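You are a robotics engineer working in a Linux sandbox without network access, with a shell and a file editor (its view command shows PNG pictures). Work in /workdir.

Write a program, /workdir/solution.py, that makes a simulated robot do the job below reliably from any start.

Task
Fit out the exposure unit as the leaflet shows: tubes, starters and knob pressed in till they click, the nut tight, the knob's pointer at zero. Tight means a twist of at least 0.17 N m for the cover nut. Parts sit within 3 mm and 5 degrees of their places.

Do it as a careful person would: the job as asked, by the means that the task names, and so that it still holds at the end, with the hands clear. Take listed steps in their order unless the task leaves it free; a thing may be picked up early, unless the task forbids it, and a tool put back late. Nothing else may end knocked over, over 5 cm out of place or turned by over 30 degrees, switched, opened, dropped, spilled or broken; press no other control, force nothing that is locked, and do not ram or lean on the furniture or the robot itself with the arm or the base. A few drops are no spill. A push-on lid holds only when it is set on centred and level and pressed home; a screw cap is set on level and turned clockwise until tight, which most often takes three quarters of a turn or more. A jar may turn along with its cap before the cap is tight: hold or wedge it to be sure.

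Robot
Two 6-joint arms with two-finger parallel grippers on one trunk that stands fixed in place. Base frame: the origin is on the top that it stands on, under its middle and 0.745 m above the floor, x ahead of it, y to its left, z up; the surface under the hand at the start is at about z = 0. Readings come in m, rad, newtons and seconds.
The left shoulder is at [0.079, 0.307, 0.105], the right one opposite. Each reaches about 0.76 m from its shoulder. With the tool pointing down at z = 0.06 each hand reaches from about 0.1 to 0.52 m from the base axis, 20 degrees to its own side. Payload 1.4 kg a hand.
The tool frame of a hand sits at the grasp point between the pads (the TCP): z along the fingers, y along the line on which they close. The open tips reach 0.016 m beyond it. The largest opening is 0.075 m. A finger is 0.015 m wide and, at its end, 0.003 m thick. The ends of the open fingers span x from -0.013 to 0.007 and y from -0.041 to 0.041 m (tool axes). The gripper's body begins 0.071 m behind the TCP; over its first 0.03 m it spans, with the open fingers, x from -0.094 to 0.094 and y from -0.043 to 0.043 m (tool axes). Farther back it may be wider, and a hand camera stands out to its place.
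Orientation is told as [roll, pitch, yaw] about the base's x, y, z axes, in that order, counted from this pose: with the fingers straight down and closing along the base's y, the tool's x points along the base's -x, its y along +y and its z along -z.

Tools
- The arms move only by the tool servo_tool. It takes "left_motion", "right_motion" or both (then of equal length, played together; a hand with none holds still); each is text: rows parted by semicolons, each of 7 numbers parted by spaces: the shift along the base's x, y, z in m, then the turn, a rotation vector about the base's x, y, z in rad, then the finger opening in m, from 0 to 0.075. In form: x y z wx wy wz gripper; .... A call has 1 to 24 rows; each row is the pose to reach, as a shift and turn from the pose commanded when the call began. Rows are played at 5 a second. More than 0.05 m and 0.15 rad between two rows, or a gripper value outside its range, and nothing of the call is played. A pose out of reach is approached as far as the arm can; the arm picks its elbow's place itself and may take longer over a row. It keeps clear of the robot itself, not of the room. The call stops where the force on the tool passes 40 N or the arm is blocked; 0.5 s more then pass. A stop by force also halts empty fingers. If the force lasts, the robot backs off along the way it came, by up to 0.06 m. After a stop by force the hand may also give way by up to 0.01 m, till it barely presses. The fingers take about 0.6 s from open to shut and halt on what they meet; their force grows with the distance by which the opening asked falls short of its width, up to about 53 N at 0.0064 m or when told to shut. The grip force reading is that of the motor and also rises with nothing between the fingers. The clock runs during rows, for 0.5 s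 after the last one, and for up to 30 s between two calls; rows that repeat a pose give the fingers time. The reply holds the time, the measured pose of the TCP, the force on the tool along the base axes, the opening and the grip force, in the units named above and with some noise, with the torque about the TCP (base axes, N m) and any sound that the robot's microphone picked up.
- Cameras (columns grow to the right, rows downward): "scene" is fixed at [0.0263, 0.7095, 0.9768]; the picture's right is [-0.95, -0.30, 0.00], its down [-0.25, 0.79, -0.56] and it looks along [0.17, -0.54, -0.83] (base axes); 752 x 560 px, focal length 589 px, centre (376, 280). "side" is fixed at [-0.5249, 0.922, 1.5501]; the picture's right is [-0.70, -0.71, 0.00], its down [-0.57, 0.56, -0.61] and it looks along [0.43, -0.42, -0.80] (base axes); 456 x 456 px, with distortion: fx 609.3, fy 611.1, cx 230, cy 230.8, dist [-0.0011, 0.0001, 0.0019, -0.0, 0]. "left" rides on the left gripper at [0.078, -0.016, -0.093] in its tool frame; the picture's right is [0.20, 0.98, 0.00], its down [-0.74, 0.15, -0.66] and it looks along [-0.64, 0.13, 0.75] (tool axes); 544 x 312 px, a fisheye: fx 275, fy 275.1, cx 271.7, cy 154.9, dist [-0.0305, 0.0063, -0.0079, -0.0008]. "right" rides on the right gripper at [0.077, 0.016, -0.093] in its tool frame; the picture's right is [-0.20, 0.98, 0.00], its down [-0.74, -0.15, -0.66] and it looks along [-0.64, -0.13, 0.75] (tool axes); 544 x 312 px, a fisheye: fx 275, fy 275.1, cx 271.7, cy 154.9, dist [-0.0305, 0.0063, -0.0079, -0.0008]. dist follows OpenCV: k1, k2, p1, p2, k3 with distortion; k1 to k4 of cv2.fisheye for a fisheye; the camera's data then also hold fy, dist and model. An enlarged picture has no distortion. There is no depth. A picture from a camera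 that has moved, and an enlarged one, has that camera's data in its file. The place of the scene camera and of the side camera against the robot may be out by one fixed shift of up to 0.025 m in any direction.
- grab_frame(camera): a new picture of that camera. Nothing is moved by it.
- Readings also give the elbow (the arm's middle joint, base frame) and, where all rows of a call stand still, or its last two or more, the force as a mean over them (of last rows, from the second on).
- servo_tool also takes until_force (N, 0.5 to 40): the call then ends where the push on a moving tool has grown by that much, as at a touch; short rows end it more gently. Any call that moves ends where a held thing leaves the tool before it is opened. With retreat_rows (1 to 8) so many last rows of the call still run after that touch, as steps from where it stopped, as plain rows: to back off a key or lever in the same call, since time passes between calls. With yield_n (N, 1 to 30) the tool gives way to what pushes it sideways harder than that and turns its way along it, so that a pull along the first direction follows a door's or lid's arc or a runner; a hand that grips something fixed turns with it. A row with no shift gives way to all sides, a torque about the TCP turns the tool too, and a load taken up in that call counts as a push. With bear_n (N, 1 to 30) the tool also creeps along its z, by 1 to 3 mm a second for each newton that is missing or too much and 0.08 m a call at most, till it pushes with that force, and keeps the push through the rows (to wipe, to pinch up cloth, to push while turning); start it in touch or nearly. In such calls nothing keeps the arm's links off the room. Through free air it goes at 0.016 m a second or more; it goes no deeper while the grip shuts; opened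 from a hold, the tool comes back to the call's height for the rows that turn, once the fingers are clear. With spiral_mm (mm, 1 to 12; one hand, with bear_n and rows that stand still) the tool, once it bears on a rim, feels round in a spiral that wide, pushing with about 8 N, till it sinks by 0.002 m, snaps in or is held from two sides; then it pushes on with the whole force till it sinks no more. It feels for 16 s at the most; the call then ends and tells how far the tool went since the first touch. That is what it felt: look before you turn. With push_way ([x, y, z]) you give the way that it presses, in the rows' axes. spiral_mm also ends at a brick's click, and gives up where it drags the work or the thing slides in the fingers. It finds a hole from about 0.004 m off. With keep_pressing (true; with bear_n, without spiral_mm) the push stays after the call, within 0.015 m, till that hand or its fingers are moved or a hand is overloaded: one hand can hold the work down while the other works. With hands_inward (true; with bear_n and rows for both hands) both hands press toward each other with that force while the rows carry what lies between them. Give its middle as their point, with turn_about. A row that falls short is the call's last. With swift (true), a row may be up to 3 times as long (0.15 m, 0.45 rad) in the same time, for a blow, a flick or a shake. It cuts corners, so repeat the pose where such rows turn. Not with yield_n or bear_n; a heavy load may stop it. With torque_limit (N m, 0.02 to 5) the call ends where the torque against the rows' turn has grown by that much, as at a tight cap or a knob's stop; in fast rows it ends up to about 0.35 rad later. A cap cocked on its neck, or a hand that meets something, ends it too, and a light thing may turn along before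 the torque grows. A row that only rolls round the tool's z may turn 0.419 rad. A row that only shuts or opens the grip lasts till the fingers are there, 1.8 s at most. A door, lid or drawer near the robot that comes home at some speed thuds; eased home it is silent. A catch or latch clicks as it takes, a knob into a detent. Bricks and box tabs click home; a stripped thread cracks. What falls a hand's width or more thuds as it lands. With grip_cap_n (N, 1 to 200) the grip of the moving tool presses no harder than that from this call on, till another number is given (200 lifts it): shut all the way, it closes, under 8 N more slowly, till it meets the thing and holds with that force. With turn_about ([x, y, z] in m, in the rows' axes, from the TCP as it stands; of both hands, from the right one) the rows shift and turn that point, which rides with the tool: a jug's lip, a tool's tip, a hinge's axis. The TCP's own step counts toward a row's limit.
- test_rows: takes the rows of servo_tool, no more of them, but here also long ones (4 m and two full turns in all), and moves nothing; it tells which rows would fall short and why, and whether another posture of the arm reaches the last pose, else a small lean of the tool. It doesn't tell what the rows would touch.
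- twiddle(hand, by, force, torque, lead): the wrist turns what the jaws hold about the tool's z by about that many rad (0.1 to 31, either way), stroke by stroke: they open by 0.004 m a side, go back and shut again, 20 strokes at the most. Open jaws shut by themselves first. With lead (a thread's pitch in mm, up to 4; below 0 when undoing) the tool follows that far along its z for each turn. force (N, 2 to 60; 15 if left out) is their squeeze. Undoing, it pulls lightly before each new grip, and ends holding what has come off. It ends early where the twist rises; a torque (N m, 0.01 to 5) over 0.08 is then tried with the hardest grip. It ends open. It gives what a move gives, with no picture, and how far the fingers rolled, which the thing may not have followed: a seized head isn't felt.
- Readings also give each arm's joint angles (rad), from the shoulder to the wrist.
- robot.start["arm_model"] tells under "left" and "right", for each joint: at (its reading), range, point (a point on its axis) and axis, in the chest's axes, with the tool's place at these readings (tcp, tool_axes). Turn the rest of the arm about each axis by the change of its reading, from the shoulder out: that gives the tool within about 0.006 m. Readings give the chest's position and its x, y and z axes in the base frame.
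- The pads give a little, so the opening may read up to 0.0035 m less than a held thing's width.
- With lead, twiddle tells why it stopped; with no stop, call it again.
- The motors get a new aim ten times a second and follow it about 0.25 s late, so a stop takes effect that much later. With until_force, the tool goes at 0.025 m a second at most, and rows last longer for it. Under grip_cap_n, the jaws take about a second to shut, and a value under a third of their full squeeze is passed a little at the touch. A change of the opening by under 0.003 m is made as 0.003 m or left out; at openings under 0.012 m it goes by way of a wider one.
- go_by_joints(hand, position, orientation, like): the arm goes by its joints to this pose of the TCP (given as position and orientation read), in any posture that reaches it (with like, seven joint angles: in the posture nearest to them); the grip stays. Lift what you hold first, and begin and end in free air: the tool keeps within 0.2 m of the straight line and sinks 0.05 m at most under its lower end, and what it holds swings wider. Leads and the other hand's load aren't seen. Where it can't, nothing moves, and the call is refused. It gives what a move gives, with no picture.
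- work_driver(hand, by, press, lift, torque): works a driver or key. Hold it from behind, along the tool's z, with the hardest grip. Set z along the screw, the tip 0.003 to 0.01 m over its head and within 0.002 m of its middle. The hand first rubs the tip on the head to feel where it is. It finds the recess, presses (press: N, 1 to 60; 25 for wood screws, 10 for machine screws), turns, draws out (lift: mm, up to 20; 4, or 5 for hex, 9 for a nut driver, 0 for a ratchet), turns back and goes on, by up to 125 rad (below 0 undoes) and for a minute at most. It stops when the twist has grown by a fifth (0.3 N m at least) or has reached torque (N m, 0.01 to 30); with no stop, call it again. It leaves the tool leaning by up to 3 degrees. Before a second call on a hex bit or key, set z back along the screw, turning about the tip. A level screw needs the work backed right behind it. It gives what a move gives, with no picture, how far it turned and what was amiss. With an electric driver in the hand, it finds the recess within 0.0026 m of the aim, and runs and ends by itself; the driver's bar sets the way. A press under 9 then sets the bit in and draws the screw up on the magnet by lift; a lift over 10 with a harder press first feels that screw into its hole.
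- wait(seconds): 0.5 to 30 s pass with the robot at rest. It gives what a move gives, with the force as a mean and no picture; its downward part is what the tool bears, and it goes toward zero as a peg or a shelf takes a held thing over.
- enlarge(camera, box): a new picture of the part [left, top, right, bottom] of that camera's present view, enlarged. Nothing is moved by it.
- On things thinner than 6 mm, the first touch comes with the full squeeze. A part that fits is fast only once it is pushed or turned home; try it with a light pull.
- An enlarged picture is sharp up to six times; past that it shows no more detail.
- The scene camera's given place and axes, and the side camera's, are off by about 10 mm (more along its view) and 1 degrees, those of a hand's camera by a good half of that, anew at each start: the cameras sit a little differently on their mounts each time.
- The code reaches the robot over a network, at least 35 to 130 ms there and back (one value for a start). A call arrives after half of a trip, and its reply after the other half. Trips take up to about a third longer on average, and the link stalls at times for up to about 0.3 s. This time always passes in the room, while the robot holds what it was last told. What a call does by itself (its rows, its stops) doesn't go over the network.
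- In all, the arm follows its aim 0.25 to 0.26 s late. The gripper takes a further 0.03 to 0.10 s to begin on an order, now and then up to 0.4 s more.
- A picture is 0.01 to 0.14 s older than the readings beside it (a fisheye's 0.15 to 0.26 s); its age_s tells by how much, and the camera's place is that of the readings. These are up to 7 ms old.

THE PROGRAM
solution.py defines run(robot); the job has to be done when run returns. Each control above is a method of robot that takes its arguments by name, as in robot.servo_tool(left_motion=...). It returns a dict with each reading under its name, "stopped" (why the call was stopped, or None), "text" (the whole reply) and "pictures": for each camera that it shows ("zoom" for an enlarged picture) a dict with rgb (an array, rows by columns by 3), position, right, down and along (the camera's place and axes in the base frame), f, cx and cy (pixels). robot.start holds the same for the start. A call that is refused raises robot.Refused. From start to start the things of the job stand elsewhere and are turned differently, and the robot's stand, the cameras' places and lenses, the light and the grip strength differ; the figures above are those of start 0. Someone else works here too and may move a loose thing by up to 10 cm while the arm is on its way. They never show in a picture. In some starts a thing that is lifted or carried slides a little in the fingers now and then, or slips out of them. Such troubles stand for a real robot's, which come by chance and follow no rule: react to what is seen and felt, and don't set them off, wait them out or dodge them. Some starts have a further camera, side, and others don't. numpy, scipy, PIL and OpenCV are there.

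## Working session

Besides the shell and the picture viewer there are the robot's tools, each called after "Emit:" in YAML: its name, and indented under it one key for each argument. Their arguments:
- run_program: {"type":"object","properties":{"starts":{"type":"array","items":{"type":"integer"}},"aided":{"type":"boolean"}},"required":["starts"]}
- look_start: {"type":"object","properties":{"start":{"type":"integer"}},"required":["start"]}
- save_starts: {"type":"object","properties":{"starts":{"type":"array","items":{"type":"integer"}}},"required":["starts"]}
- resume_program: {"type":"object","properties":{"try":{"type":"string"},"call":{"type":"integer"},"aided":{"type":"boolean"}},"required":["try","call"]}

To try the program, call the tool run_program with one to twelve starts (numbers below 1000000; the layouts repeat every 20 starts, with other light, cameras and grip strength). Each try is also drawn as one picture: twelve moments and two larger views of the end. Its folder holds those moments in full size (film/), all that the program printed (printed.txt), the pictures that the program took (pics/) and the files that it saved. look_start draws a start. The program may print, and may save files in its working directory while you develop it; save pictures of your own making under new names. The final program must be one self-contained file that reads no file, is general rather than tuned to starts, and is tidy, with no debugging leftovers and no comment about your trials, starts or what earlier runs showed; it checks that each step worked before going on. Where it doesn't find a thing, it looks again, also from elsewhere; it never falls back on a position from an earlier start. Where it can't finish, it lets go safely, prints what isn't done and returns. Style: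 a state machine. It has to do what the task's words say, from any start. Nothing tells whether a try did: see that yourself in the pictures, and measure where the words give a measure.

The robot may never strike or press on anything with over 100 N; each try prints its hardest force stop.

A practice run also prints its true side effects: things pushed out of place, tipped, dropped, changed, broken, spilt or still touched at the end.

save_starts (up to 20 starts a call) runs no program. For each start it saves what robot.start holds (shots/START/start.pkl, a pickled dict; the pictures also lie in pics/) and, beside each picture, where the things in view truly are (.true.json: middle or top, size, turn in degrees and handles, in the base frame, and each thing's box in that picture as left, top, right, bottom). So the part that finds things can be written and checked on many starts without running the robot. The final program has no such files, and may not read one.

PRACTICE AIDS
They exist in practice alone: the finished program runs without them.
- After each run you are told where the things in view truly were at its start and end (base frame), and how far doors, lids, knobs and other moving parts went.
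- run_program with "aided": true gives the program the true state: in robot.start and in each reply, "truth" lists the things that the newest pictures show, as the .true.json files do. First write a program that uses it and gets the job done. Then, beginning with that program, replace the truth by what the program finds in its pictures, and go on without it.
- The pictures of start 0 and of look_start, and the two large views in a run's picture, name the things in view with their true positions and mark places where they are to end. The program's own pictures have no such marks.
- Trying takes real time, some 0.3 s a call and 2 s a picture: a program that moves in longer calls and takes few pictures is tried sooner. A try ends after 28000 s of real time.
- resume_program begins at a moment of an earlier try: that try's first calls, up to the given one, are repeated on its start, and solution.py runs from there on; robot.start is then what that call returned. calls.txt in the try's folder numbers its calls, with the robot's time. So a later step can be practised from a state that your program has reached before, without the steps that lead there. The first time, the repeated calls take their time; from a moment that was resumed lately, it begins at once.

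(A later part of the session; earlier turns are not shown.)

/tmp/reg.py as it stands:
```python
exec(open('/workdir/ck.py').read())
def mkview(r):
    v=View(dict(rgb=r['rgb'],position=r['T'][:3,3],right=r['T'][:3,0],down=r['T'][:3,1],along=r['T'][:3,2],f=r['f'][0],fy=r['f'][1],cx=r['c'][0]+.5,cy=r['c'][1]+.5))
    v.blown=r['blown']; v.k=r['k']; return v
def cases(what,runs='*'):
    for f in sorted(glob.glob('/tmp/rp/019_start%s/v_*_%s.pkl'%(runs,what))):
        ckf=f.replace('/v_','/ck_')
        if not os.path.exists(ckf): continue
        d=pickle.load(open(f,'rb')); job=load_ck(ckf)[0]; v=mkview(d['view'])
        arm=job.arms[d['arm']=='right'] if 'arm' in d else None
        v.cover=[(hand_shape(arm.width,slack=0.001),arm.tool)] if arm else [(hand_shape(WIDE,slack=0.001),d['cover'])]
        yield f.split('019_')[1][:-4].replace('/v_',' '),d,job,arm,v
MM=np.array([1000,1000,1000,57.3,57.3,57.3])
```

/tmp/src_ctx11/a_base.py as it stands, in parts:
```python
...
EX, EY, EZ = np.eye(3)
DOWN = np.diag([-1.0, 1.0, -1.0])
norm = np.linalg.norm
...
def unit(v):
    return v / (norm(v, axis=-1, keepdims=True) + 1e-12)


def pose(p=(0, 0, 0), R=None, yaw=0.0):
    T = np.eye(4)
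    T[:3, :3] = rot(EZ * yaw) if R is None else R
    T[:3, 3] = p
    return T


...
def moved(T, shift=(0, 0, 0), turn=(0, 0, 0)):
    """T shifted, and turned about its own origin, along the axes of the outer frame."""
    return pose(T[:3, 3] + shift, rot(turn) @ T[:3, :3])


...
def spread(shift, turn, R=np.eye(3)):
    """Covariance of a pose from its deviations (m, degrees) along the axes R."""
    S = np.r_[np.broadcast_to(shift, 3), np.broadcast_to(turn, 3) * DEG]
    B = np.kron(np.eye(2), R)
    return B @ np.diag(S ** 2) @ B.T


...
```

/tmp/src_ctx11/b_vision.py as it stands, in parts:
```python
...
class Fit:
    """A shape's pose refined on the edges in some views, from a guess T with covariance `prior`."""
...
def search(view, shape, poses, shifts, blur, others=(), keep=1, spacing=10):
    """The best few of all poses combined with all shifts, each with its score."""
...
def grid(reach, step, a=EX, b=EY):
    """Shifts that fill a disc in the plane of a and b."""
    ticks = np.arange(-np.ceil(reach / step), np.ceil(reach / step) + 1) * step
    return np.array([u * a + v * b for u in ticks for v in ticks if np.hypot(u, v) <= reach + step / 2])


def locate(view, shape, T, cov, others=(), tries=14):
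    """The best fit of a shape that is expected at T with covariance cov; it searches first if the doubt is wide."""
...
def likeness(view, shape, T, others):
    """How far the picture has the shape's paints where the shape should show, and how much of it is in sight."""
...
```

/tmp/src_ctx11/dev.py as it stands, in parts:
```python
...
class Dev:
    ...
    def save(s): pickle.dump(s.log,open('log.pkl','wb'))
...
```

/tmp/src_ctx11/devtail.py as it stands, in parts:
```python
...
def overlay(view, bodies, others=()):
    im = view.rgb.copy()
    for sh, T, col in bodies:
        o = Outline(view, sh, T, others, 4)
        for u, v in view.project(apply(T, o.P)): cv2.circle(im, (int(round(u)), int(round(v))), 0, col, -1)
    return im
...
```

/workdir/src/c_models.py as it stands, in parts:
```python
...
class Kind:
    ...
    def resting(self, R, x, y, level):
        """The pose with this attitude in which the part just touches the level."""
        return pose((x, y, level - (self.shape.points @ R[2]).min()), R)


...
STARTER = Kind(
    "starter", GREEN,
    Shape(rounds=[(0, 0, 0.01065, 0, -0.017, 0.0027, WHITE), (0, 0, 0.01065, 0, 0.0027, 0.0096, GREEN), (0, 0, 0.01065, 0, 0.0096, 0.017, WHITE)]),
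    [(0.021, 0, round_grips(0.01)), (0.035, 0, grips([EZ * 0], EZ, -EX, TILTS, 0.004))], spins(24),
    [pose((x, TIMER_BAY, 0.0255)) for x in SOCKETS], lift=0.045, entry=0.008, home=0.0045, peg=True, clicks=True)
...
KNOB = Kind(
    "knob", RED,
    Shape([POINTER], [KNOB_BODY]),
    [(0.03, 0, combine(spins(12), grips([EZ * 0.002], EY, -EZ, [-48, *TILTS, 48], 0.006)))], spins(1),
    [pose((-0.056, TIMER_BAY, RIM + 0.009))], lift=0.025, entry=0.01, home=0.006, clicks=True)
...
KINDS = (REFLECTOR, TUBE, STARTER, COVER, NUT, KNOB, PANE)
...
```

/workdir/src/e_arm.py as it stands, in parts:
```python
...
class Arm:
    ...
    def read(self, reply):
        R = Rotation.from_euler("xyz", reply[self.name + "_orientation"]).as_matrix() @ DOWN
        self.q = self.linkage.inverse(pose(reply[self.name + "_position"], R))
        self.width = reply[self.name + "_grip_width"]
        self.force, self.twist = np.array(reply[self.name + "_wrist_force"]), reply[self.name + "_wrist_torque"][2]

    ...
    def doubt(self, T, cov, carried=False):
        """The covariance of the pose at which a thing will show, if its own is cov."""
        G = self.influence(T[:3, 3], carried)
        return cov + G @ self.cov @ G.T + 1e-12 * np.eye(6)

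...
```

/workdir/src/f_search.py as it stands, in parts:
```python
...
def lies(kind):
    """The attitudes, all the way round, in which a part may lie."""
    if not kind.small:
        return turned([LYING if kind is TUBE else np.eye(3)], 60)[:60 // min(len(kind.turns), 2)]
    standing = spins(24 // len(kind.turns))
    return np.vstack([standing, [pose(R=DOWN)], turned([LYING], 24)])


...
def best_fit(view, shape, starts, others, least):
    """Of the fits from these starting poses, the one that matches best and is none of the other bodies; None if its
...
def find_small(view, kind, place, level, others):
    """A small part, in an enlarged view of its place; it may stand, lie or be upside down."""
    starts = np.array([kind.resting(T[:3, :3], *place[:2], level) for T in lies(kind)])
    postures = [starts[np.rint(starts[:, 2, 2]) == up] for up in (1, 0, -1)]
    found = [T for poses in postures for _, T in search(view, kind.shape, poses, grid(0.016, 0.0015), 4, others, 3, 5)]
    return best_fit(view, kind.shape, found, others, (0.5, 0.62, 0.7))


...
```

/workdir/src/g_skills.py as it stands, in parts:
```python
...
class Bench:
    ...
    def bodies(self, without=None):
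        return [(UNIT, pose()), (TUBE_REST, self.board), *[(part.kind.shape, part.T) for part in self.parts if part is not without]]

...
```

```bash
cd /workdir; cat > /tmp/b3.py <<'E'
exec(open('/tmp/reg.py').read())
K={k.name:k for k in KINDS}
for name,d,job,arm,v in cases('small',sys.argv[1]):
    kind=K[d['kind']]; others=job.bodies(); t0=time.time()
    g=find_small(v,kind,d['place'],d['level'],others); dt=time.time()-t0
    print(name,kind.name,'%.1fs'%dt,'place',(d['place']*1000).round(),'| old',d['T'] is not None and 'up %.2f sup %.2f'%(d['T'][2,2],d['sup']),'| new',g and 'up %.2f sup %.2f al %.2f sh %.2f'%(g.T[2,2],g.support,*likeness(v,kind.shape,g.T,others)), g and d['T'] is not None and ((g.T-d['T'])[:3,3]*1000).round(1),flush=True)
E
python3 /tmp/b3.py 18;  cat > /tmp/b4.py <<'E'
exec(open('/tmp/reg.py').read())
K={k.name:k for k in KINDS}
for name,d,job,arm,v in cases('part',sys.argv[1]):
    kind=K[d['kind']]
    if not kind.small or kind is KNOB or d['T'] is None: continue
    part=min((p for p in job.parts if p.kind is kind),key=lambda p:norm(p.T[:3,3]-d['T0'][:3,3])); others=job.bodies(part)
    f=locate(v,kind.shape,d['T0'],arm.doubt(d['T0'],d['cov']),others)
    g=Fit([v],kind.shape,f.T@pose(R=DOWN),spread(0.003,3),others,widths=(8,5,3,1.5,1))
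    a,b=likeness(v,kind.shape,f.T,others)[0],likeness(v,kind.shape,g.T,others)[0]
    print(name,kind.name,'up %.2f'%f.T[2,2],'sup %.2f al %.2f | flipped %.2f %.2f'%(f.support,a,g.support,b),'<<<<' if g.support+b>f.support+a-0.1 else '',flush=True)
E
python3 /tmp/b4.py 18
```

```text
start18 0034_small knob 0.9s place [-145. -376.   14.] | old up 1.00 sup 0.87 | new up 1.00 sup 0.87 al 0.96 sh 1.00 [-0. -0. -0.]
start18 0035_small nut 0.6s place [-183. -327.   14.] | old up 1.00 sup 0.80 | new up 1.00 sup 0.80 al 0.94 sh 1.00 [-0. -0. -0.]
start18 0036_small starter 0.7s place [ -60. -361.   14.] | old up -0.01 sup 0.92 | new up -0.01 sup 0.92 al 0.99 sh 0.79 [ 0. -0. -0.]
start18 0037_small starter 0.8s place [ -55. -276.   14.] | old up 0.01 sup 0.76 | new up 0.01 sup 0.76 al 0.99 sh 1.00 [-0.  0.  0.]
start18 0038_small starter 0.7s place [-130. -251.   14.] | old up 0.02 sup 0.77 | new up 0.02 sup 0.77 al 0.99 sh 1.00 [ 0. -0. -0.]
start18 0039_small starter 0.6s place [ -65. -428.   14.] | old up -0.00 sup 0.73 | new up -0.00 sup 0.73 al 0.99 sh 1.00 [-0.  0.  0.]
start18 0472_small nut 0.8s place [ -80. -347.   14.] | old up 1.00 sup 0.83 | new up 1.00 sup 0.83 al 0.93 sh 1.00 [-0. -0.  0.]
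start18 0496_small nut 0.9s place [  10. -156.   69.] | old up 1.00 sup 0.73 | new up 1.00 sup 0.73 al 0.95 sh 1.00 [ 0. -0. -0.]
start18 0685_small nut 0.9s place [ -16. -111.   79.] | old up 1.00 sup 0.60 | new up 1.00 sup 0.60 al 0.96 sh 0.96 [ 0. -0. -0.]
start18 0845_small nut 1.0s place [ -16. -110.   79.] | old up 1.00 sup 0.58 | new up -1.00 sup 0.77 al 0.96 sh 1.00 [-0.  0.  5.]
start18 1009_small nut 0.9s place [ -12. -107.   79.] | old up 1.00 sup 0.58 | new up 1.00 sup 0.58 al 0.97 sh 0.96 [-0.  0.  0.]
start18 1170_small nut 1.0s place [  -7. -124.   69.] | old up -1.00 sup 0.85 | new up -1.00 sup 0.85 al 0.94 sh 1.00 [ 0.  0. -0.]
start18 0218_part starter up 0.02 sup 0.70 al 0.99 | flipped 0.42 0.72 
start18 0221_part starter up 0.01 sup 0.75 al 0.99 | flipped 0.41 0.96 
start18 0240_part starter up 1.00 sup 0.58 al 0.99 | flipped 0.31 0.63 
start18 0243_part starter up 1.00 sup 0.61 al 1.00 | flipped 0.33 0.60 
start18 0266_part starter up 1.00 sup 0.47 al 0.91 | flipped 0.46 0.92 <<<<
start18 0271_part starter up -0.00 sup 0.83 al 0.99 | flipped 0.40 0.50 
start18 0274_part starter up -0.00 sup 0.81 al 0.99 | flipped 0.40 0.49 
start18 0290_part starter up 1.00 sup 0.67 al 1.00 | flipped 0.41 0.62 
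start18 0293_part starter up 1.00 sup 0.64 al 0.99 | flipped 0.37 0.61 
start18 0313_part starter up 1.00 sup 0.63 al 0.99 | flipped 0.37 0.60 
start18 0317_part starter up -0.00 sup 0.80 al 0.99 | flipped 0.39 0.49 
start18 0320_part starter up -0.00 sup 0.83 al 1.00 | flipped 0.42 0.50 
start18 0337_part starter up 1.00 sup 0.60 al 1.00 | flipped 0.34 0.62 
start18 0340_part starter up 1.00 sup 0.60 al 0.99 | flipped 0.33 0.60 
start18 0364_part starter up 1.00 sup 0.66 al 0.96 | flipped 0.43 0.63 
start18 0368_part starter up 0.01 sup 0.72 al 0.99 | flipped 0.44 0.51 
start18 0371_part starter up 0.01 sup 0.70 al 0.98 | flipped 0.44 0.52 
start18 0386_part starter up 1.00 sup 0.63 al 0.98 | flipped 0.42 0.63 
start18 0389_part starter up 1.00 sup 0.60 al 1.00 | flipped 0.36 0.60 
start18 0411_part starter up 1.00 sup 0.65 al 0.98 | flipped 0.44 0.60 
start18 0416_part starter up 1.00 sup 0.71 al 0.83 | flipped 0.70 0.83 <<<<
start18 0418_part starter up 1.00 sup 0.75 al 0.92 | flipped 0.60 0.71 
start18 0420_part starter up 1.00 sup 0.76 al 0.91 | flipped 0.60 0.67 
start18 0450_part nut up 1.00 sup 0.66 al 0.98 | flipped 0.48 0.99 
start18 0453_part nut up 1.00 sup 0.65 al 0.96 | flipped 0.47 1.00 
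start18 0475_part nut up 1.00 sup 0.78 al 0.92 | flipped 0.43 0.90 
start18 0478_part nut up 1.00 sup 0.67 al 0.93 | flipped 0.22 0.87 
start18 0501_part nut up 1.00 sup 0.53 al 0.93 | flipped 0.70 0.93 <<<<
start18 0504_part nut up 1.00 sup 0.46 al 0.91 | flipped 0.18 0.81 
start18 1172_part nut up -1.00 sup 0.80 al 0.91 | flipped 0.28 0.80 
start18 1175_part nut up -1.00 sup 0.83 al 0.58 | flipped 0.32 0.48 
start18 1197_part nut up 0.00 sup 0.85 al 0.85 | flipped 0.33 0.75 
start18 1200_part nut up 0.00 sup 0.85 al 0.80 | flipped 0.26 0.70 
start18 1220_part nut up 1.00 sup 0.70 al 0.94 | flipped 0.38 0.92 
start18 1223_part nut up 1.00 sup 0.63 al 0.95 | flipped 0.18 0.93 
start18 1372_part nut up 1.00 sup 0.61 al 0.95 | flipped 0.34 0.95 
```

```bash
cd /workdir; cat > /tmp/b5.py <<'E'
exec(open('/tmp/reg.py').read())
K={k.name:k for k in KINDS}; ims=[]
for name,d,job,arm,v in cases('small','18'):
    if not any(k in name for k in ('0496','0685','1009','0845')): continue
    kind=K[d['kind']]; others=job.bodies()
    g=find_small(v,kind,d['place'],d['level'],others)
    row=[v.rgb,overlay(v,[(kind.shape,g.T,(255,0,255))],others)]
    print(name,'level',d['level'],g.T[:3,3],g.support)
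    best=None
    for dz in (-0.005,0,0.005):
      for T in (moved(g.T,dz*EZ)@pose(R=DOWN), moved(g.T,dz*unit(v.T[:3,3]-g.T[:3,3]))@pose(R=DOWN)):
        f=Fit([v],kind.shape,T,spread(0.005,5),others,widths=(8,5,3,1.5,1)); print('   ',dz,round(f.support,2),f.T[:3,3],f.T[2,2].round(3))
        if best is None or f.support>best.support: best=f
    row.append(overlay(v,[(kind.shape,best.T,(0,255,0))],others))
    ims.append(np.vstack([cv2.resize(r,(330,330)) for r in row]))
Image.fromarray(np.hstack(ims)).save('/tmp/o.png')
E
python3 /tmp/b5.py
```

```text
start18 0496_small level 0.05500000000000002 [ 0.0117 -0.1593  0.0584] 0.7294900000493159
    -0.005 0.26 [ 0.0108 -0.1583  0.055 ] -0.997
    -0.005 0.8 [ 0.012  -0.1601  0.0621] -1.0
    0 0.79 [ 0.0119 -0.1598  0.0627] -1.0
    0 0.79 [ 0.0119 -0.1598  0.0627] -1.0
    0.005 0.73 [ 0.0119 -0.1599  0.0625] -1.0
    0.005 0.73 [ 0.0119 -0.1599  0.0626] -1.0
start18 0685_small level 0.06474856941883195 [ 0.0001 -0.1224  0.0582] 0.6007473287099926
    -0.005 0.28 [-0.0011 -0.121   0.0559] -0.987
    -0.005 0.84 [ 0.0004 -0.1226  0.0628] -1.0
    0 0.8 [ 0.0006 -0.1228  0.0626] -1.0
    0 0.8 [ 0.0006 -0.1228  0.0626] -1.0
    0.005 0.77 [ 0.0004 -0.1226  0.0628] -1.0
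    0.005 0.78 [ 0.0003 -0.1226  0.0629] -1.0
start18 0845_small level 0.06516541239138054 [ 0.0006 -0.1223  0.0631] 0.7673791584211035
    -0.005 0.62 [ 0.0011 -0.1226  0.0579] 1.0
    -0.005 0.61 [ 0.0016 -0.1229  0.0575] 1.0
    0 0.61 [ 0.0009 -0.1224  0.0581] 1.0
    0 0.61 [ 0.0009 -0.1224  0.0581] 1.0
    0.005 0.29 [ 0.0003 -0.122   0.0701] 0.995
    0.005 0.58 [ 0.0007 -0.1224  0.0581] 1.0
start18 1009_small level 0.06491523110427094 [ 0.0005 -0.1223  0.0582] 0.5798092734240567
    -0.005 0.24 [ 0.0002 -0.1216  0.0532] -0.999
    -0.005 0.82 [ 0.0008 -0.1226  0.0628] -1.0
    0 0.76 [ 0.0007 -0.1226  0.0629] -1.0
    0 0.76 [ 0.0007 -0.1226  0.0629] -1.0
    0.005 0.77 [ 0.0007 -0.1225  0.063 ] -1.0
    0.005 0.77 [ 0.0006 -0.1224  0.0631] -1.0
```

View /tmp/o.png

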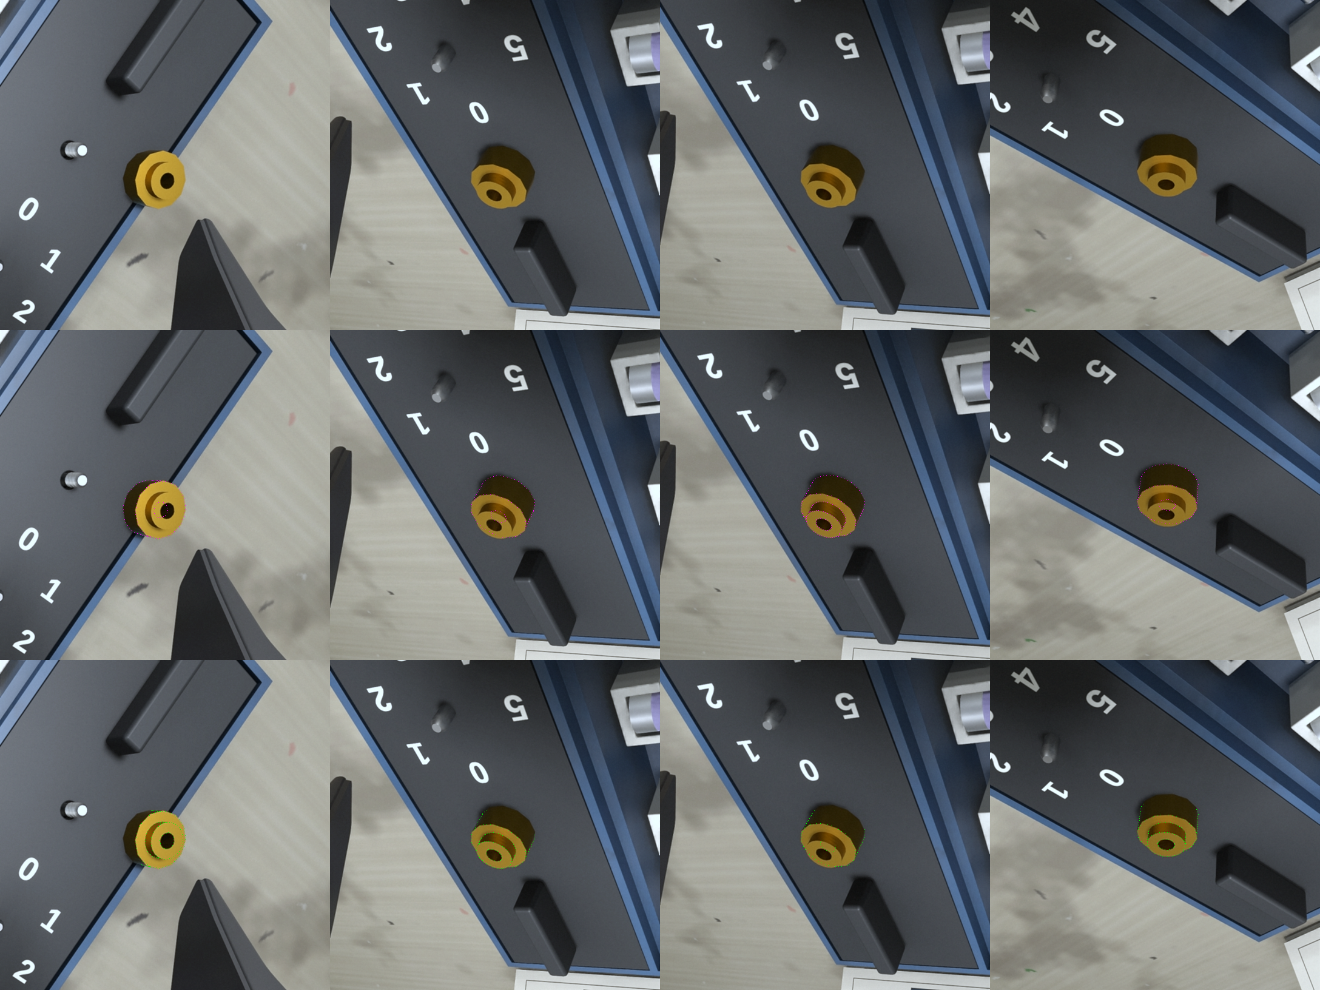

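```bash
cd /workdir; cat > /tmp/b6.py <<'E'
exec(open('/tmp/reg.py').read())
K={k.name:k for k in KINDS}
for name,d,job,arm,v in cases('small',sys.argv[1]):
    kind=K[d['kind']]; others=job.bodies(); place,level=d['place'],d['level']
    if kind is STARTER and d['T'] is not None and abs(d['T'][2,2])<0.5: continue
    starts = np.array([kind.resting(T[:3, :3], *place[:2], level) for T in lies(kind)]); out=[]
    for up in (1,0,-1):
        found=[T for _,T in search(v,kind.shape,starts[np.rint(starts[:,2,2])==up],grid(0.016,0.0015),4,others,3,5)]
        g=best_fit(v,kind.shape,found,others,(0,0,0))
        out.append('%5.2f: %.2f+%.2f'%(g.T[2,2],g.support,likeness(v,kind.shape,g.T,others)[0]) if g else None)
    print(name,kind.name.ljust(8),*out,sep='  ',flush=True)
E
python3 /tmp/b6.py '*'
```

```text
start0 0035_small  knob       1.00: 0.83+0.98  -0.03: 0.70+0.95  -1.00: 0.85+0.95
start0 0036_small  nut        1.00: 0.81+0.95   0.31: 0.58+0.93  -1.00: 0.54+0.95
start0 0038_small  starter    1.00: 0.85+0.98  -0.11: 0.33+0.68  -0.95: 0.56+0.92
start0 0040_small  starter    1.00: 0.07+0.76   0.06: 0.29+0.67  -1.00: 0.12+0.87
start1 0034_small  knob       1.00: 0.83+0.96  -0.01: 0.71+0.94  -1.00: 0.83+0.95
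start1 0035_small  nut        1.00: 0.70+0.93   0.17: 0.39+0.96  -1.00: 0.48+0.94
start1 0039_small  starter    1.00: 0.06+0.86  -0.01: 0.15+0.67  -1.00: 0.07+0.87
start18 0034_small  knob       1.00: 0.87+0.96  -0.28: 0.56+0.91  -1.00: 0.87+0.94
start18 0035_small  nut        1.00: 0.80+0.94   0.04: 0.41+0.97  -1.00: 0.52+0.94
start18 0472_small  nut        1.00: 0.83+0.93   0.12: 0.59+0.91  -1.00: 0.58+0.92
start18 0496_small  nut        1.00: 0.73+0.95   0.15: 0.49+0.94  -1.00: 0.77+0.96
start18 0685_small  nut        1.00: 0.60+0.96   0.11: 0.45+0.95  -1.00: 0.78+0.96
start18 0845_small  nut        1.00: 0.58+0.96   0.11: 0.44+0.95  -1.00: 0.77+0.96
start18 1009_small  nut        1.00: 0.58+0.97   0.02: 0.40+0.95  -1.00: 0.77+0.96
start18 1170_small  nut        1.00: 0.64+0.93   0.10: 0.50+0.94  -1.00: 0.85+0.94
start2 0034_small  nut        0.99: 0.89+1.00  -0.18: 0.33+0.93  -0.99: 0.70+1.00
start2 0042_small  knob       1.00: 0.84+0.96  -0.31: 0.39+0.88  -1.00: 0.81+0.91
start2 0059_small  starter    1.00: 0.10+0.75  -0.00: 0.11+0.99  -1.00: 0.15+0.80
start3 0033_small  nut        0.99: 0.25+0.76   0.00: 0.67+0.92  -1.00: 0.29+0.77
start3 0035_small  starter    1.00: 0.82+0.99   0.07: 0.25+0.64  -0.97: 0.54+0.94
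start3 0036_small  starter    1.00: 0.83+0.99  -0.03: 0.28+0.64  -0.98: 0.59+0.94
start3 0039_small  knob       1.00: 0.86+0.98  -0.27: 0.30+0.89  -1.00: 0.82+0.94
start5 0034_small  knob       1.00: 0.85+0.98   0.02: 0.29+0.92  -1.00: 0.85+0.98
start5 0035_small  nut        0.99: 0.24+0.75   0.00: 0.67+0.95  -1.00: 0.26+0.75
start5 0041_small  knob       1.00: 0.90+0.99  -0.17: 0.19+0.88  -1.00: 0.87+0.95
```

```bash
cd /workdir; cat src/f_plan.py; cat tr.py
```

```text
# ---------------------------------------------------------------- planning

SPARE = 0.012
CHANCE = np.random.default_rng(2)


def cheapness(option):
    """Sorts options, each a cost and what it buys."""
    return option[0]


class Terrain:
    """Height maps of all that stands on the table, grown sideways by several margins."""

    CELL, CORNER, SIZE = 0.002, np.array([-0.7, -0.9]), (600, 950)
    MARGINS = (0.002, 0.004, 0.008, 0.014, 0.024, 0.05)

    def __init__(self, pieces):
        top, self.maps, reached = np.full(self.SIZE, TABLE, np.float32), {}, 0
        for P in sorted(pieces, key=lambda P: P[:, 2].max()):
            corners = np.rint((P[:, :2] - self.CORNER) / self.CELL).astype(np.int32)
            cv2.fillConvexPoly(top, cv2.convexHull(corners[:, ::-1].copy()), float(P[:, 2].max()))
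        for margin in (0, *self.MARGINS):
            ticks = np.arange(-round((margin - reached) / self.CELL), round((margin - reached) / self.CELL) + 1)
            top = cv2.dilate(top, (np.hypot(*np.meshgrid(ticks, ticks)) <= ticks[-1] + 0.45).astype(np.uint8))
            self.maps[margin], reached = top.ravel(), margin

    def cells(self, P):
        i, j = np.moveaxis(np.rint((P[..., :2] - self.CORNER) / self.CELL).astype(int), -1, 0)
        return np.clip(i, 0, self.SIZE[0] - 1) * self.SIZE[1] + np.clip(j, 0, self.SIZE[1] - 1)

    def headroom(self, P, margins):
        """For each margin, the least height of the points over the map grown by it."""
        cells = self.cells(P)
        return np.array([(P[..., 2] - self.maps[margin][cells]).min(-1) for margin in margins])

    def clearance(self, P):
        """About how near the points come to anything, up to the widest margin."""
        return np.minimum(self.headroom(P, self.MARGINS).T, self.MARGINS).max(-1)


def arm_points(arm, links):
    """Points along the middle of the forearm and the wrist."""
    places = apply(arm.base, arm.linkage.joints(links)[0])
    return np.concatenate([np.linspace(places[..., k, :], places[..., k + 1, :], 5, axis=-2) for k in (2, 3)], -2)


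def rate(arm, terrain, tools, opening, lift):
    """What it costs to work at each of the tool poses: infinite where it is out of reach or blocked."""
    if len(tools) > 20000:
        return np.concatenate([rate(arm, terrain, half, opening, lift) for half in np.array_split(tools, 2)])
    links = arm.links_for(tools)
    room = np.minimum(arm.room(links), arm.room(arm.links_for(raised(tools, lift))))
    cost = np.interp(room, (0.05, 0.1, 0.2, 0.4), (3.5, 1.4, 0.55, 0), left=np.inf) + 1.2 * (1 + tools[:, 2, 2])
    usable, (fingers, body) = np.flatnonzero(np.isfinite(cost)), hand_points(opening)
    for k in np.array_split(usable, 1 + len(usable) // 1500):
        cost[k] += np.interp(terrain.clearance(apply_all(tools[k], body)), (0.004, 0.008, 0.014, 0.024), (4, 1.5, 0.5, 0), left=np.inf)
        cost[k] += np.where(terrain.clearance(arm_points(arm, links[k])) < 0.05, np.inf, 0)
        k = k[np.isfinite(cost[k])]
        blocked = terrain.headroom(apply_all(tools[k], fingers), (0, 0.002, 0.004, 0.008)) < 0.001
        cost[k] += np.where(blocked[0], np.inf, (4, 1, 0.3) @ blocked[1:])
    return cost


def rate_grips(arm, terrain, kind, sites, lift):
    """The cost of each grip (columns) at each of the part's poses (rows)."""
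    cost = np.zeros((len(sites), len(kind.grips)))
    for width in np.unique(kind.widths):
        chosen = kind.widths == width
        cost[:, chosen] = rate(arm, terrain, combine(sites, kind.grips[chosen]), width + SPARE, lift).reshape(len(sites), -1)
    return cost


def rest_sites(terrain, kind, count):
    """Poses in which the part can be put down on free ground, and what it costs to let go of it in each."""
    attitudes = [(LYING if kind is TUBE else np.eye(3), 0.0)]
    if kind in (STARTER, NUT):
        attitudes += [(LYING, 0.0), *[(rot(EY * lean * DEG), (lean / 12) ** 2) for lean in (7, 14, 20)]]
    samples = CHANCE.uniform((-0.3, -0.5, 0), (0.25, 0.45, 2 * np.pi), (5 * count, 3))
    chosen = CHANCE.integers(len(attitudes), size=len(samples))
    lying = np.array([kind.resting(R, 0, 0, 0) for R, _ in attitudes])[chosen]
    sites = np.array([pose((x, y, 0), yaw=yaw) for x, y, yaw in samples]) @ lying
    around = terrain.maps[0][terrain.cells(sites[:, None, :2, 3] + 0.025 * spins(8)[:, :2, 0])]
    level = terrain.maps[0.004][terrain.cells(apply_all(sites, kind.cloud))].max(1)
    sites[:, 2, 3] += level
    uneven = around.min(1) < level
    crowded = terrain.headroom(apply_all(sites, kind.cloud), (0.008, 0.014, 0.024)) < -0.001
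    free = (level <= 0) & ~crowded[0] & (~uneven | kind.broad)
    costs = np.array([cost for _, cost in attitudes])[chosen] + 0.5 * crowded.sum(0) + uneven
    return sites[free][:count], costs[free][:count]


class Move:
    """One pick and one place: which arm takes the part with which grip, by which way it comes, and where it puts it."""

    REGRASP = 6.0

    def __init__(self, bench, part, seats, whim=0.0):
        """Plans the first move of the cheapest way of the part to one of the seats; whim varies the grip."""
        kind, arms = part.kind, bench.arms
        ground, terrains = bench.terrain(without=part), [bench.terrain(arm, part) for arm in arms]
        starts, goals = kind.tidy(part.T) @ kind.turns, raised(combine(np.array(seats), kind.turns), kind.drop)
        leaning = np.arccos(np.clip(-(goals[0] @ kind.grips)[:, 2, 2], -1, 1)) > kind.lean
        dislike = kind.costs + whim * CHANCE.random((len(arms), len(kind.grips)))

        def costs(sites, lift, terrains=terrains):
            return np.stack([rate_grips(arm, terrain, kind, sites, lift) for arm, terrain in zip(arms, terrains)], 1)

        taking, sites, putting = costs(starts, 0.05) + dislike, goals, costs(goals, kind.lift) + np.where(leaning, np.inf, 0)
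        if (taking.min(0) + putting.min(0)).min() > self.REGRASP + 1:
            rests, release = rest_sites(ground, kind, 150000 // len(kind.grips))
            release += 4 * norm(rests[:, :3, 3] - part.T[:3, 3], axis=1)
            cramped = [terrain.headroom(apply_all(rests, kind.cloud), [0.008])[0] < -0.001 for terrain in terrains]
            there = costs(rests, 0.05) + np.where(cramped, np.inf, 0).T[..., None]
            for _ in range(2):
                onward = (there + putting.min(0)).min((1, 2)) + release + self.REGRASP
                putting = np.vstack([putting[:len(goals)], there + onward[:, None, None]])
            sites = np.vstack([goals, rests])
        total = taking + putting.min(0)
        close = np.isinf(total).all()
        if close:
            away = unit(min((part.T[:3, 3] - apply(arms[0].base, POSTS)) * (1, 1, 0), key=norm))
            leaning_away = -(starts[:, None] @ kind.grips)[:, None, :, :3, 2] @ away
            total = costs(starts, 0, [ground, ground]) + dislike + putting.min(0) + 30 * (1 - leaning_away)
        for s, a, g in zip(*np.unravel_index(np.argsort(total, axis=None)[:120], total.shape)):
            self.cost, self.arm, self.width, site = total[s, a, g], arms[a], kind.widths[g], putting[:, a, g].argmin()
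            self.start, self.grip, self.end = starts[s], kind.grips[g], sites[site]
            self.seat = seats[site // len(kind.turns)] if site < len(goals) else None
            self.way = np.array([0.05 * EZ, 0 * EZ])
            if not close or np.isinf(self.cost) or self.slants_in(bench, ground, terrains[a], 0.08 / (1 + whim) ** 2):
                return
        self.cost = np.inf

    def backed_off(self, tool, share):
        """The tool pose, taken back by a share of the way that it comes by."""
        return moved(tool, *(share * self.way))

    def slants_in(self, bench, ground, terrain, beyond):
        """Takes a slanting way to a grip close by the robot's own body; tells whether it is free and the robot allows it."""
        arm, tool = self.arm, self.start @ self.grip
        out = unit(-tool[:3, 2] * (1, 1, 0))
        self.way = np.array([0.08 * out + 0.04 * EZ, 16 * DEG * np.cross(out, EZ)])
        tools = np.array([self.backed_off(tool, share) for share in (1, 0.7, 0.4, 0, -beyond)])
        if np.isinf(rate(arm, terrain, tools[:1], WIDE, 0)[0] + rate(arm, ground, tools[1:3], self.width + SPARE, 0).sum()):
            return False
        bench.travel(arm, arm.parked)
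        return arm.would_reach(arm.links_for(tools), self.width + SPARE)


def lifted(arm, links, height):
    """The joint angles with the tool that much higher, leaning outward as far as the arm needs."""
    T, across = raised(arm.tool_at(links), height), arm.linkage.joints(links)[1][1] @ arm.base[:3, :3].T
    options = arm.links_for(np.array([moved(T, turn=-lean * DEG * across) for lean in (0, 8, 16, 24, 32, 40)]))
    return next(iter(options[arm.room(options) > 0.05]), links)


def route(arm, terrain, goal):
    """The joint angles by way of which the arm gets to the goal, low and with the hand and its load clear of all."""
    if not arm.room(goal) > -0.02:
        raise Trouble(f"the {arm.name} arm cannot reach there")
    here, (fingers, body) = arm.links, hand_points(arm.width)
    cloud = np.vstack([fingers[::3], body, *([apply(arm.grip, arm.held.kind.cloud)] if arm.held else [])])

    def leg(a, b, upright=False):
        """The cost of going from a to b; straight up from a, or out of a tight spot, it only has to get no nearer to things."""
        links = np.linspace(a, b, 2 + int(np.abs(b - a).sum() / 0.05))
        P = apply_all(arm.tool_at(links), cloud)
        clear = np.minimum(terrain.clearance(P), terrain.clearance(arm_points(arm, links)) - 0.026)
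        worst = clear.min() + upright * max(0.024 - clear[0], 0)
        way_out = a is here and clear.min() > clear[0] - 0.001 and clear[-1] > 0.004
        length = norm(np.diff(P, axis=0), axis=2).mean(1).sum()
        risk = np.interp(worst, (0.0039, 0.008, 0.014, 0.024), (4, 0.8, 0.2, 0), left=9 if way_out else np.inf)
        return (length + 0.05) * (1 + 3 * P[..., 2].mean() * bool(arm.held)) + risk

    def rises(links):
        steps = [lifted(arm, links, height) for height in (0.015, 0.03, 0.05, 0.08, 0.12)]
        return [(0.0, [links]), *[(leg(links, up, True), [links, up]) for up in steps if up is not links]]

    starts, ends = rises(here), rises(goal)
    ways = [(c + leg(a[-1], b[-1]) + d, a + b[::-1]) for (c, a), (d, b) in itertools.product(starts, ends)]
    direct = norm(gap(arm.tool_at(goal), arm.tool)[:3]) + 0.1 * np.abs(goal - here).sum()
    for count in (60, 200) if min(cost for cost, _ in ways) > 2 * direct + 0.3 else ():
        between = arm.tool_at(here + CHANCE.uniform(0.1, 0.9, (6 * count, 1)) * (goal - here))
        nudges = CHANCE.normal((0, 0, 0.04, 0, 0, 0), (0.06, 0.06, 0.03, 0.1, 0.1, 0.25), (6 * count, 6))
        vias = arm.links_for(np.array([moved(T, nudge[:3], nudge[3:]) for T, nudge in zip(between, nudges)]))
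        vias = vias[arm.room(vias) > 0.03]
        vias = vias[terrain.clearance(apply_all(arm.tool_at(vias), cloud)) > 0.013][:count]
        outward, homeward = ([min(((cost + leg(way[-1], via), way + [via]) for cost, way in side), key=cheapness) for via in vias]
                             for side in (starts, ends))
        ways += [(c + d, a + b[-2::-1]) for (c, a), (d, b) in zip(outward, homeward)]
        if min(cost for cost, _ in ways) > 3:
            pairs = itertools.product(*[[entry for entry in side if entry[0] < np.inf][:25] for side in (outward, homeward)])
            ways += [(c + leg(a[-1], b[-1]) + d, a + b[::-1]) for (c, a), (d, b) in pairs]
        if min(cost for cost, _ in ways) < 3:
            break
    cost, way = min(ways, key=cheapness)
    if not np.isfinite(cost):
        raise Trouble(f"the {arm.name} arm has no free way")
    return way[1:]
exec(open('/workdir/tp.py').read().split("if __name__")[0])
SKIP=[STARTER,TUBE] if os.environ.get('BIG') else []
PATHS=[]
Arm.would_reach=lambda a,p,o: a.room(p).min()>=0
Job.travel=lambda *a: None
for n in map(int,sys.argv[1:]):
    U,parts=truth_parts(json.load(open(f'/workdir/shots/{n}/pics/000_scene.true.json'))['things'])
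    b=Job(Fake(n)); b.parts=[Part(k,T,KNOWN,None) for k,T in parts]
    def put(a,links): a.q=links-a.bias(links); a.q=links-a.bias(a.q); a.aim=a.q.copy()
    for a in b.arms: a.base=pose(-U); put(a,a.parked)
    line='%2d'%n
    for kind in KINDS:
        if kind in SKIP:
            for part,s in zip([p for p in b.parts if p.kind is kind],kind.seats): part.T=s; part.seat=s
            continue
        line+=' | '+kind.name[:3]
        for part in [p for p in b.parts if p.kind is kind]:
            line+=' '
            for step in range(4):
                try:
                    m=Move(b,part,[s for s in kind.seats if not any(p.seat is s for p in b.parts)])
                    a=m.arm; put(b.other(a),b.other(a).parked); line+=a.name[0].upper()
                    g=a.links_for(m.backed_off(m.start@m.grip,1)); put(a,a.parked); w=route(a,b.terrain(a),g); p0=[a.links]+w+[a.links_for(m.start@m.grip)]
                    put(a,a.links_for(m.backed_off(m.start@m.grip,0.9))); a.held=part; a.grip=inv(m.grip); a.width=m.width
                    g=a.links_for(raised(m.end,kind.lift-kind.drop if m.seat is not None else .03)@m.grip); w=route(a,b.terrain(a,part),g)
                    PATHS.append((n,kind.name,a.name,m.width,[q-a.bias(q) for q in p0+[a.links]+w+[a.links_for(m.end@m.grip)]],len(p0)))
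                    hi=max(a.tool_at(np.linspace(p,q,9))[:,2,3].max() for p,q in zip([a.links]+w,w))
                    line+='%d/%d/%.0f'%(hi*100,len(w),1000*min(b.terrain(a,part).clearance(apply_all(a.tool_at(np.linspace(p,q,20)),apply(a.grip,kind.cloud))).min() for p,q in zip([a.links]+w,w))); put(a,g); a.held=None
                except Trouble as e: line+='!!'+str(e)[-14:]+str(e.__traceback__.tb_lineno); a.held=None; part.T=kind.seats[0]; break
                part.T=m.end
                if m.seat is not None: part.seat=m.seat; part.T=raised(m.end,-kind.drop); break
                if kind.round and m.end[2,2]>0.9: part.T=kind.resting(np.eye(3),*m.end[:2,3],0 if (m.end[0,3]>-0.195 and abs(m.end[1,3])<0.47) else TABLE)
    print(line,flush=True)
pickle.dump(PATHS,open('/tmp/paths_%s.pkl'%sys.argv[1],'wb'))
```

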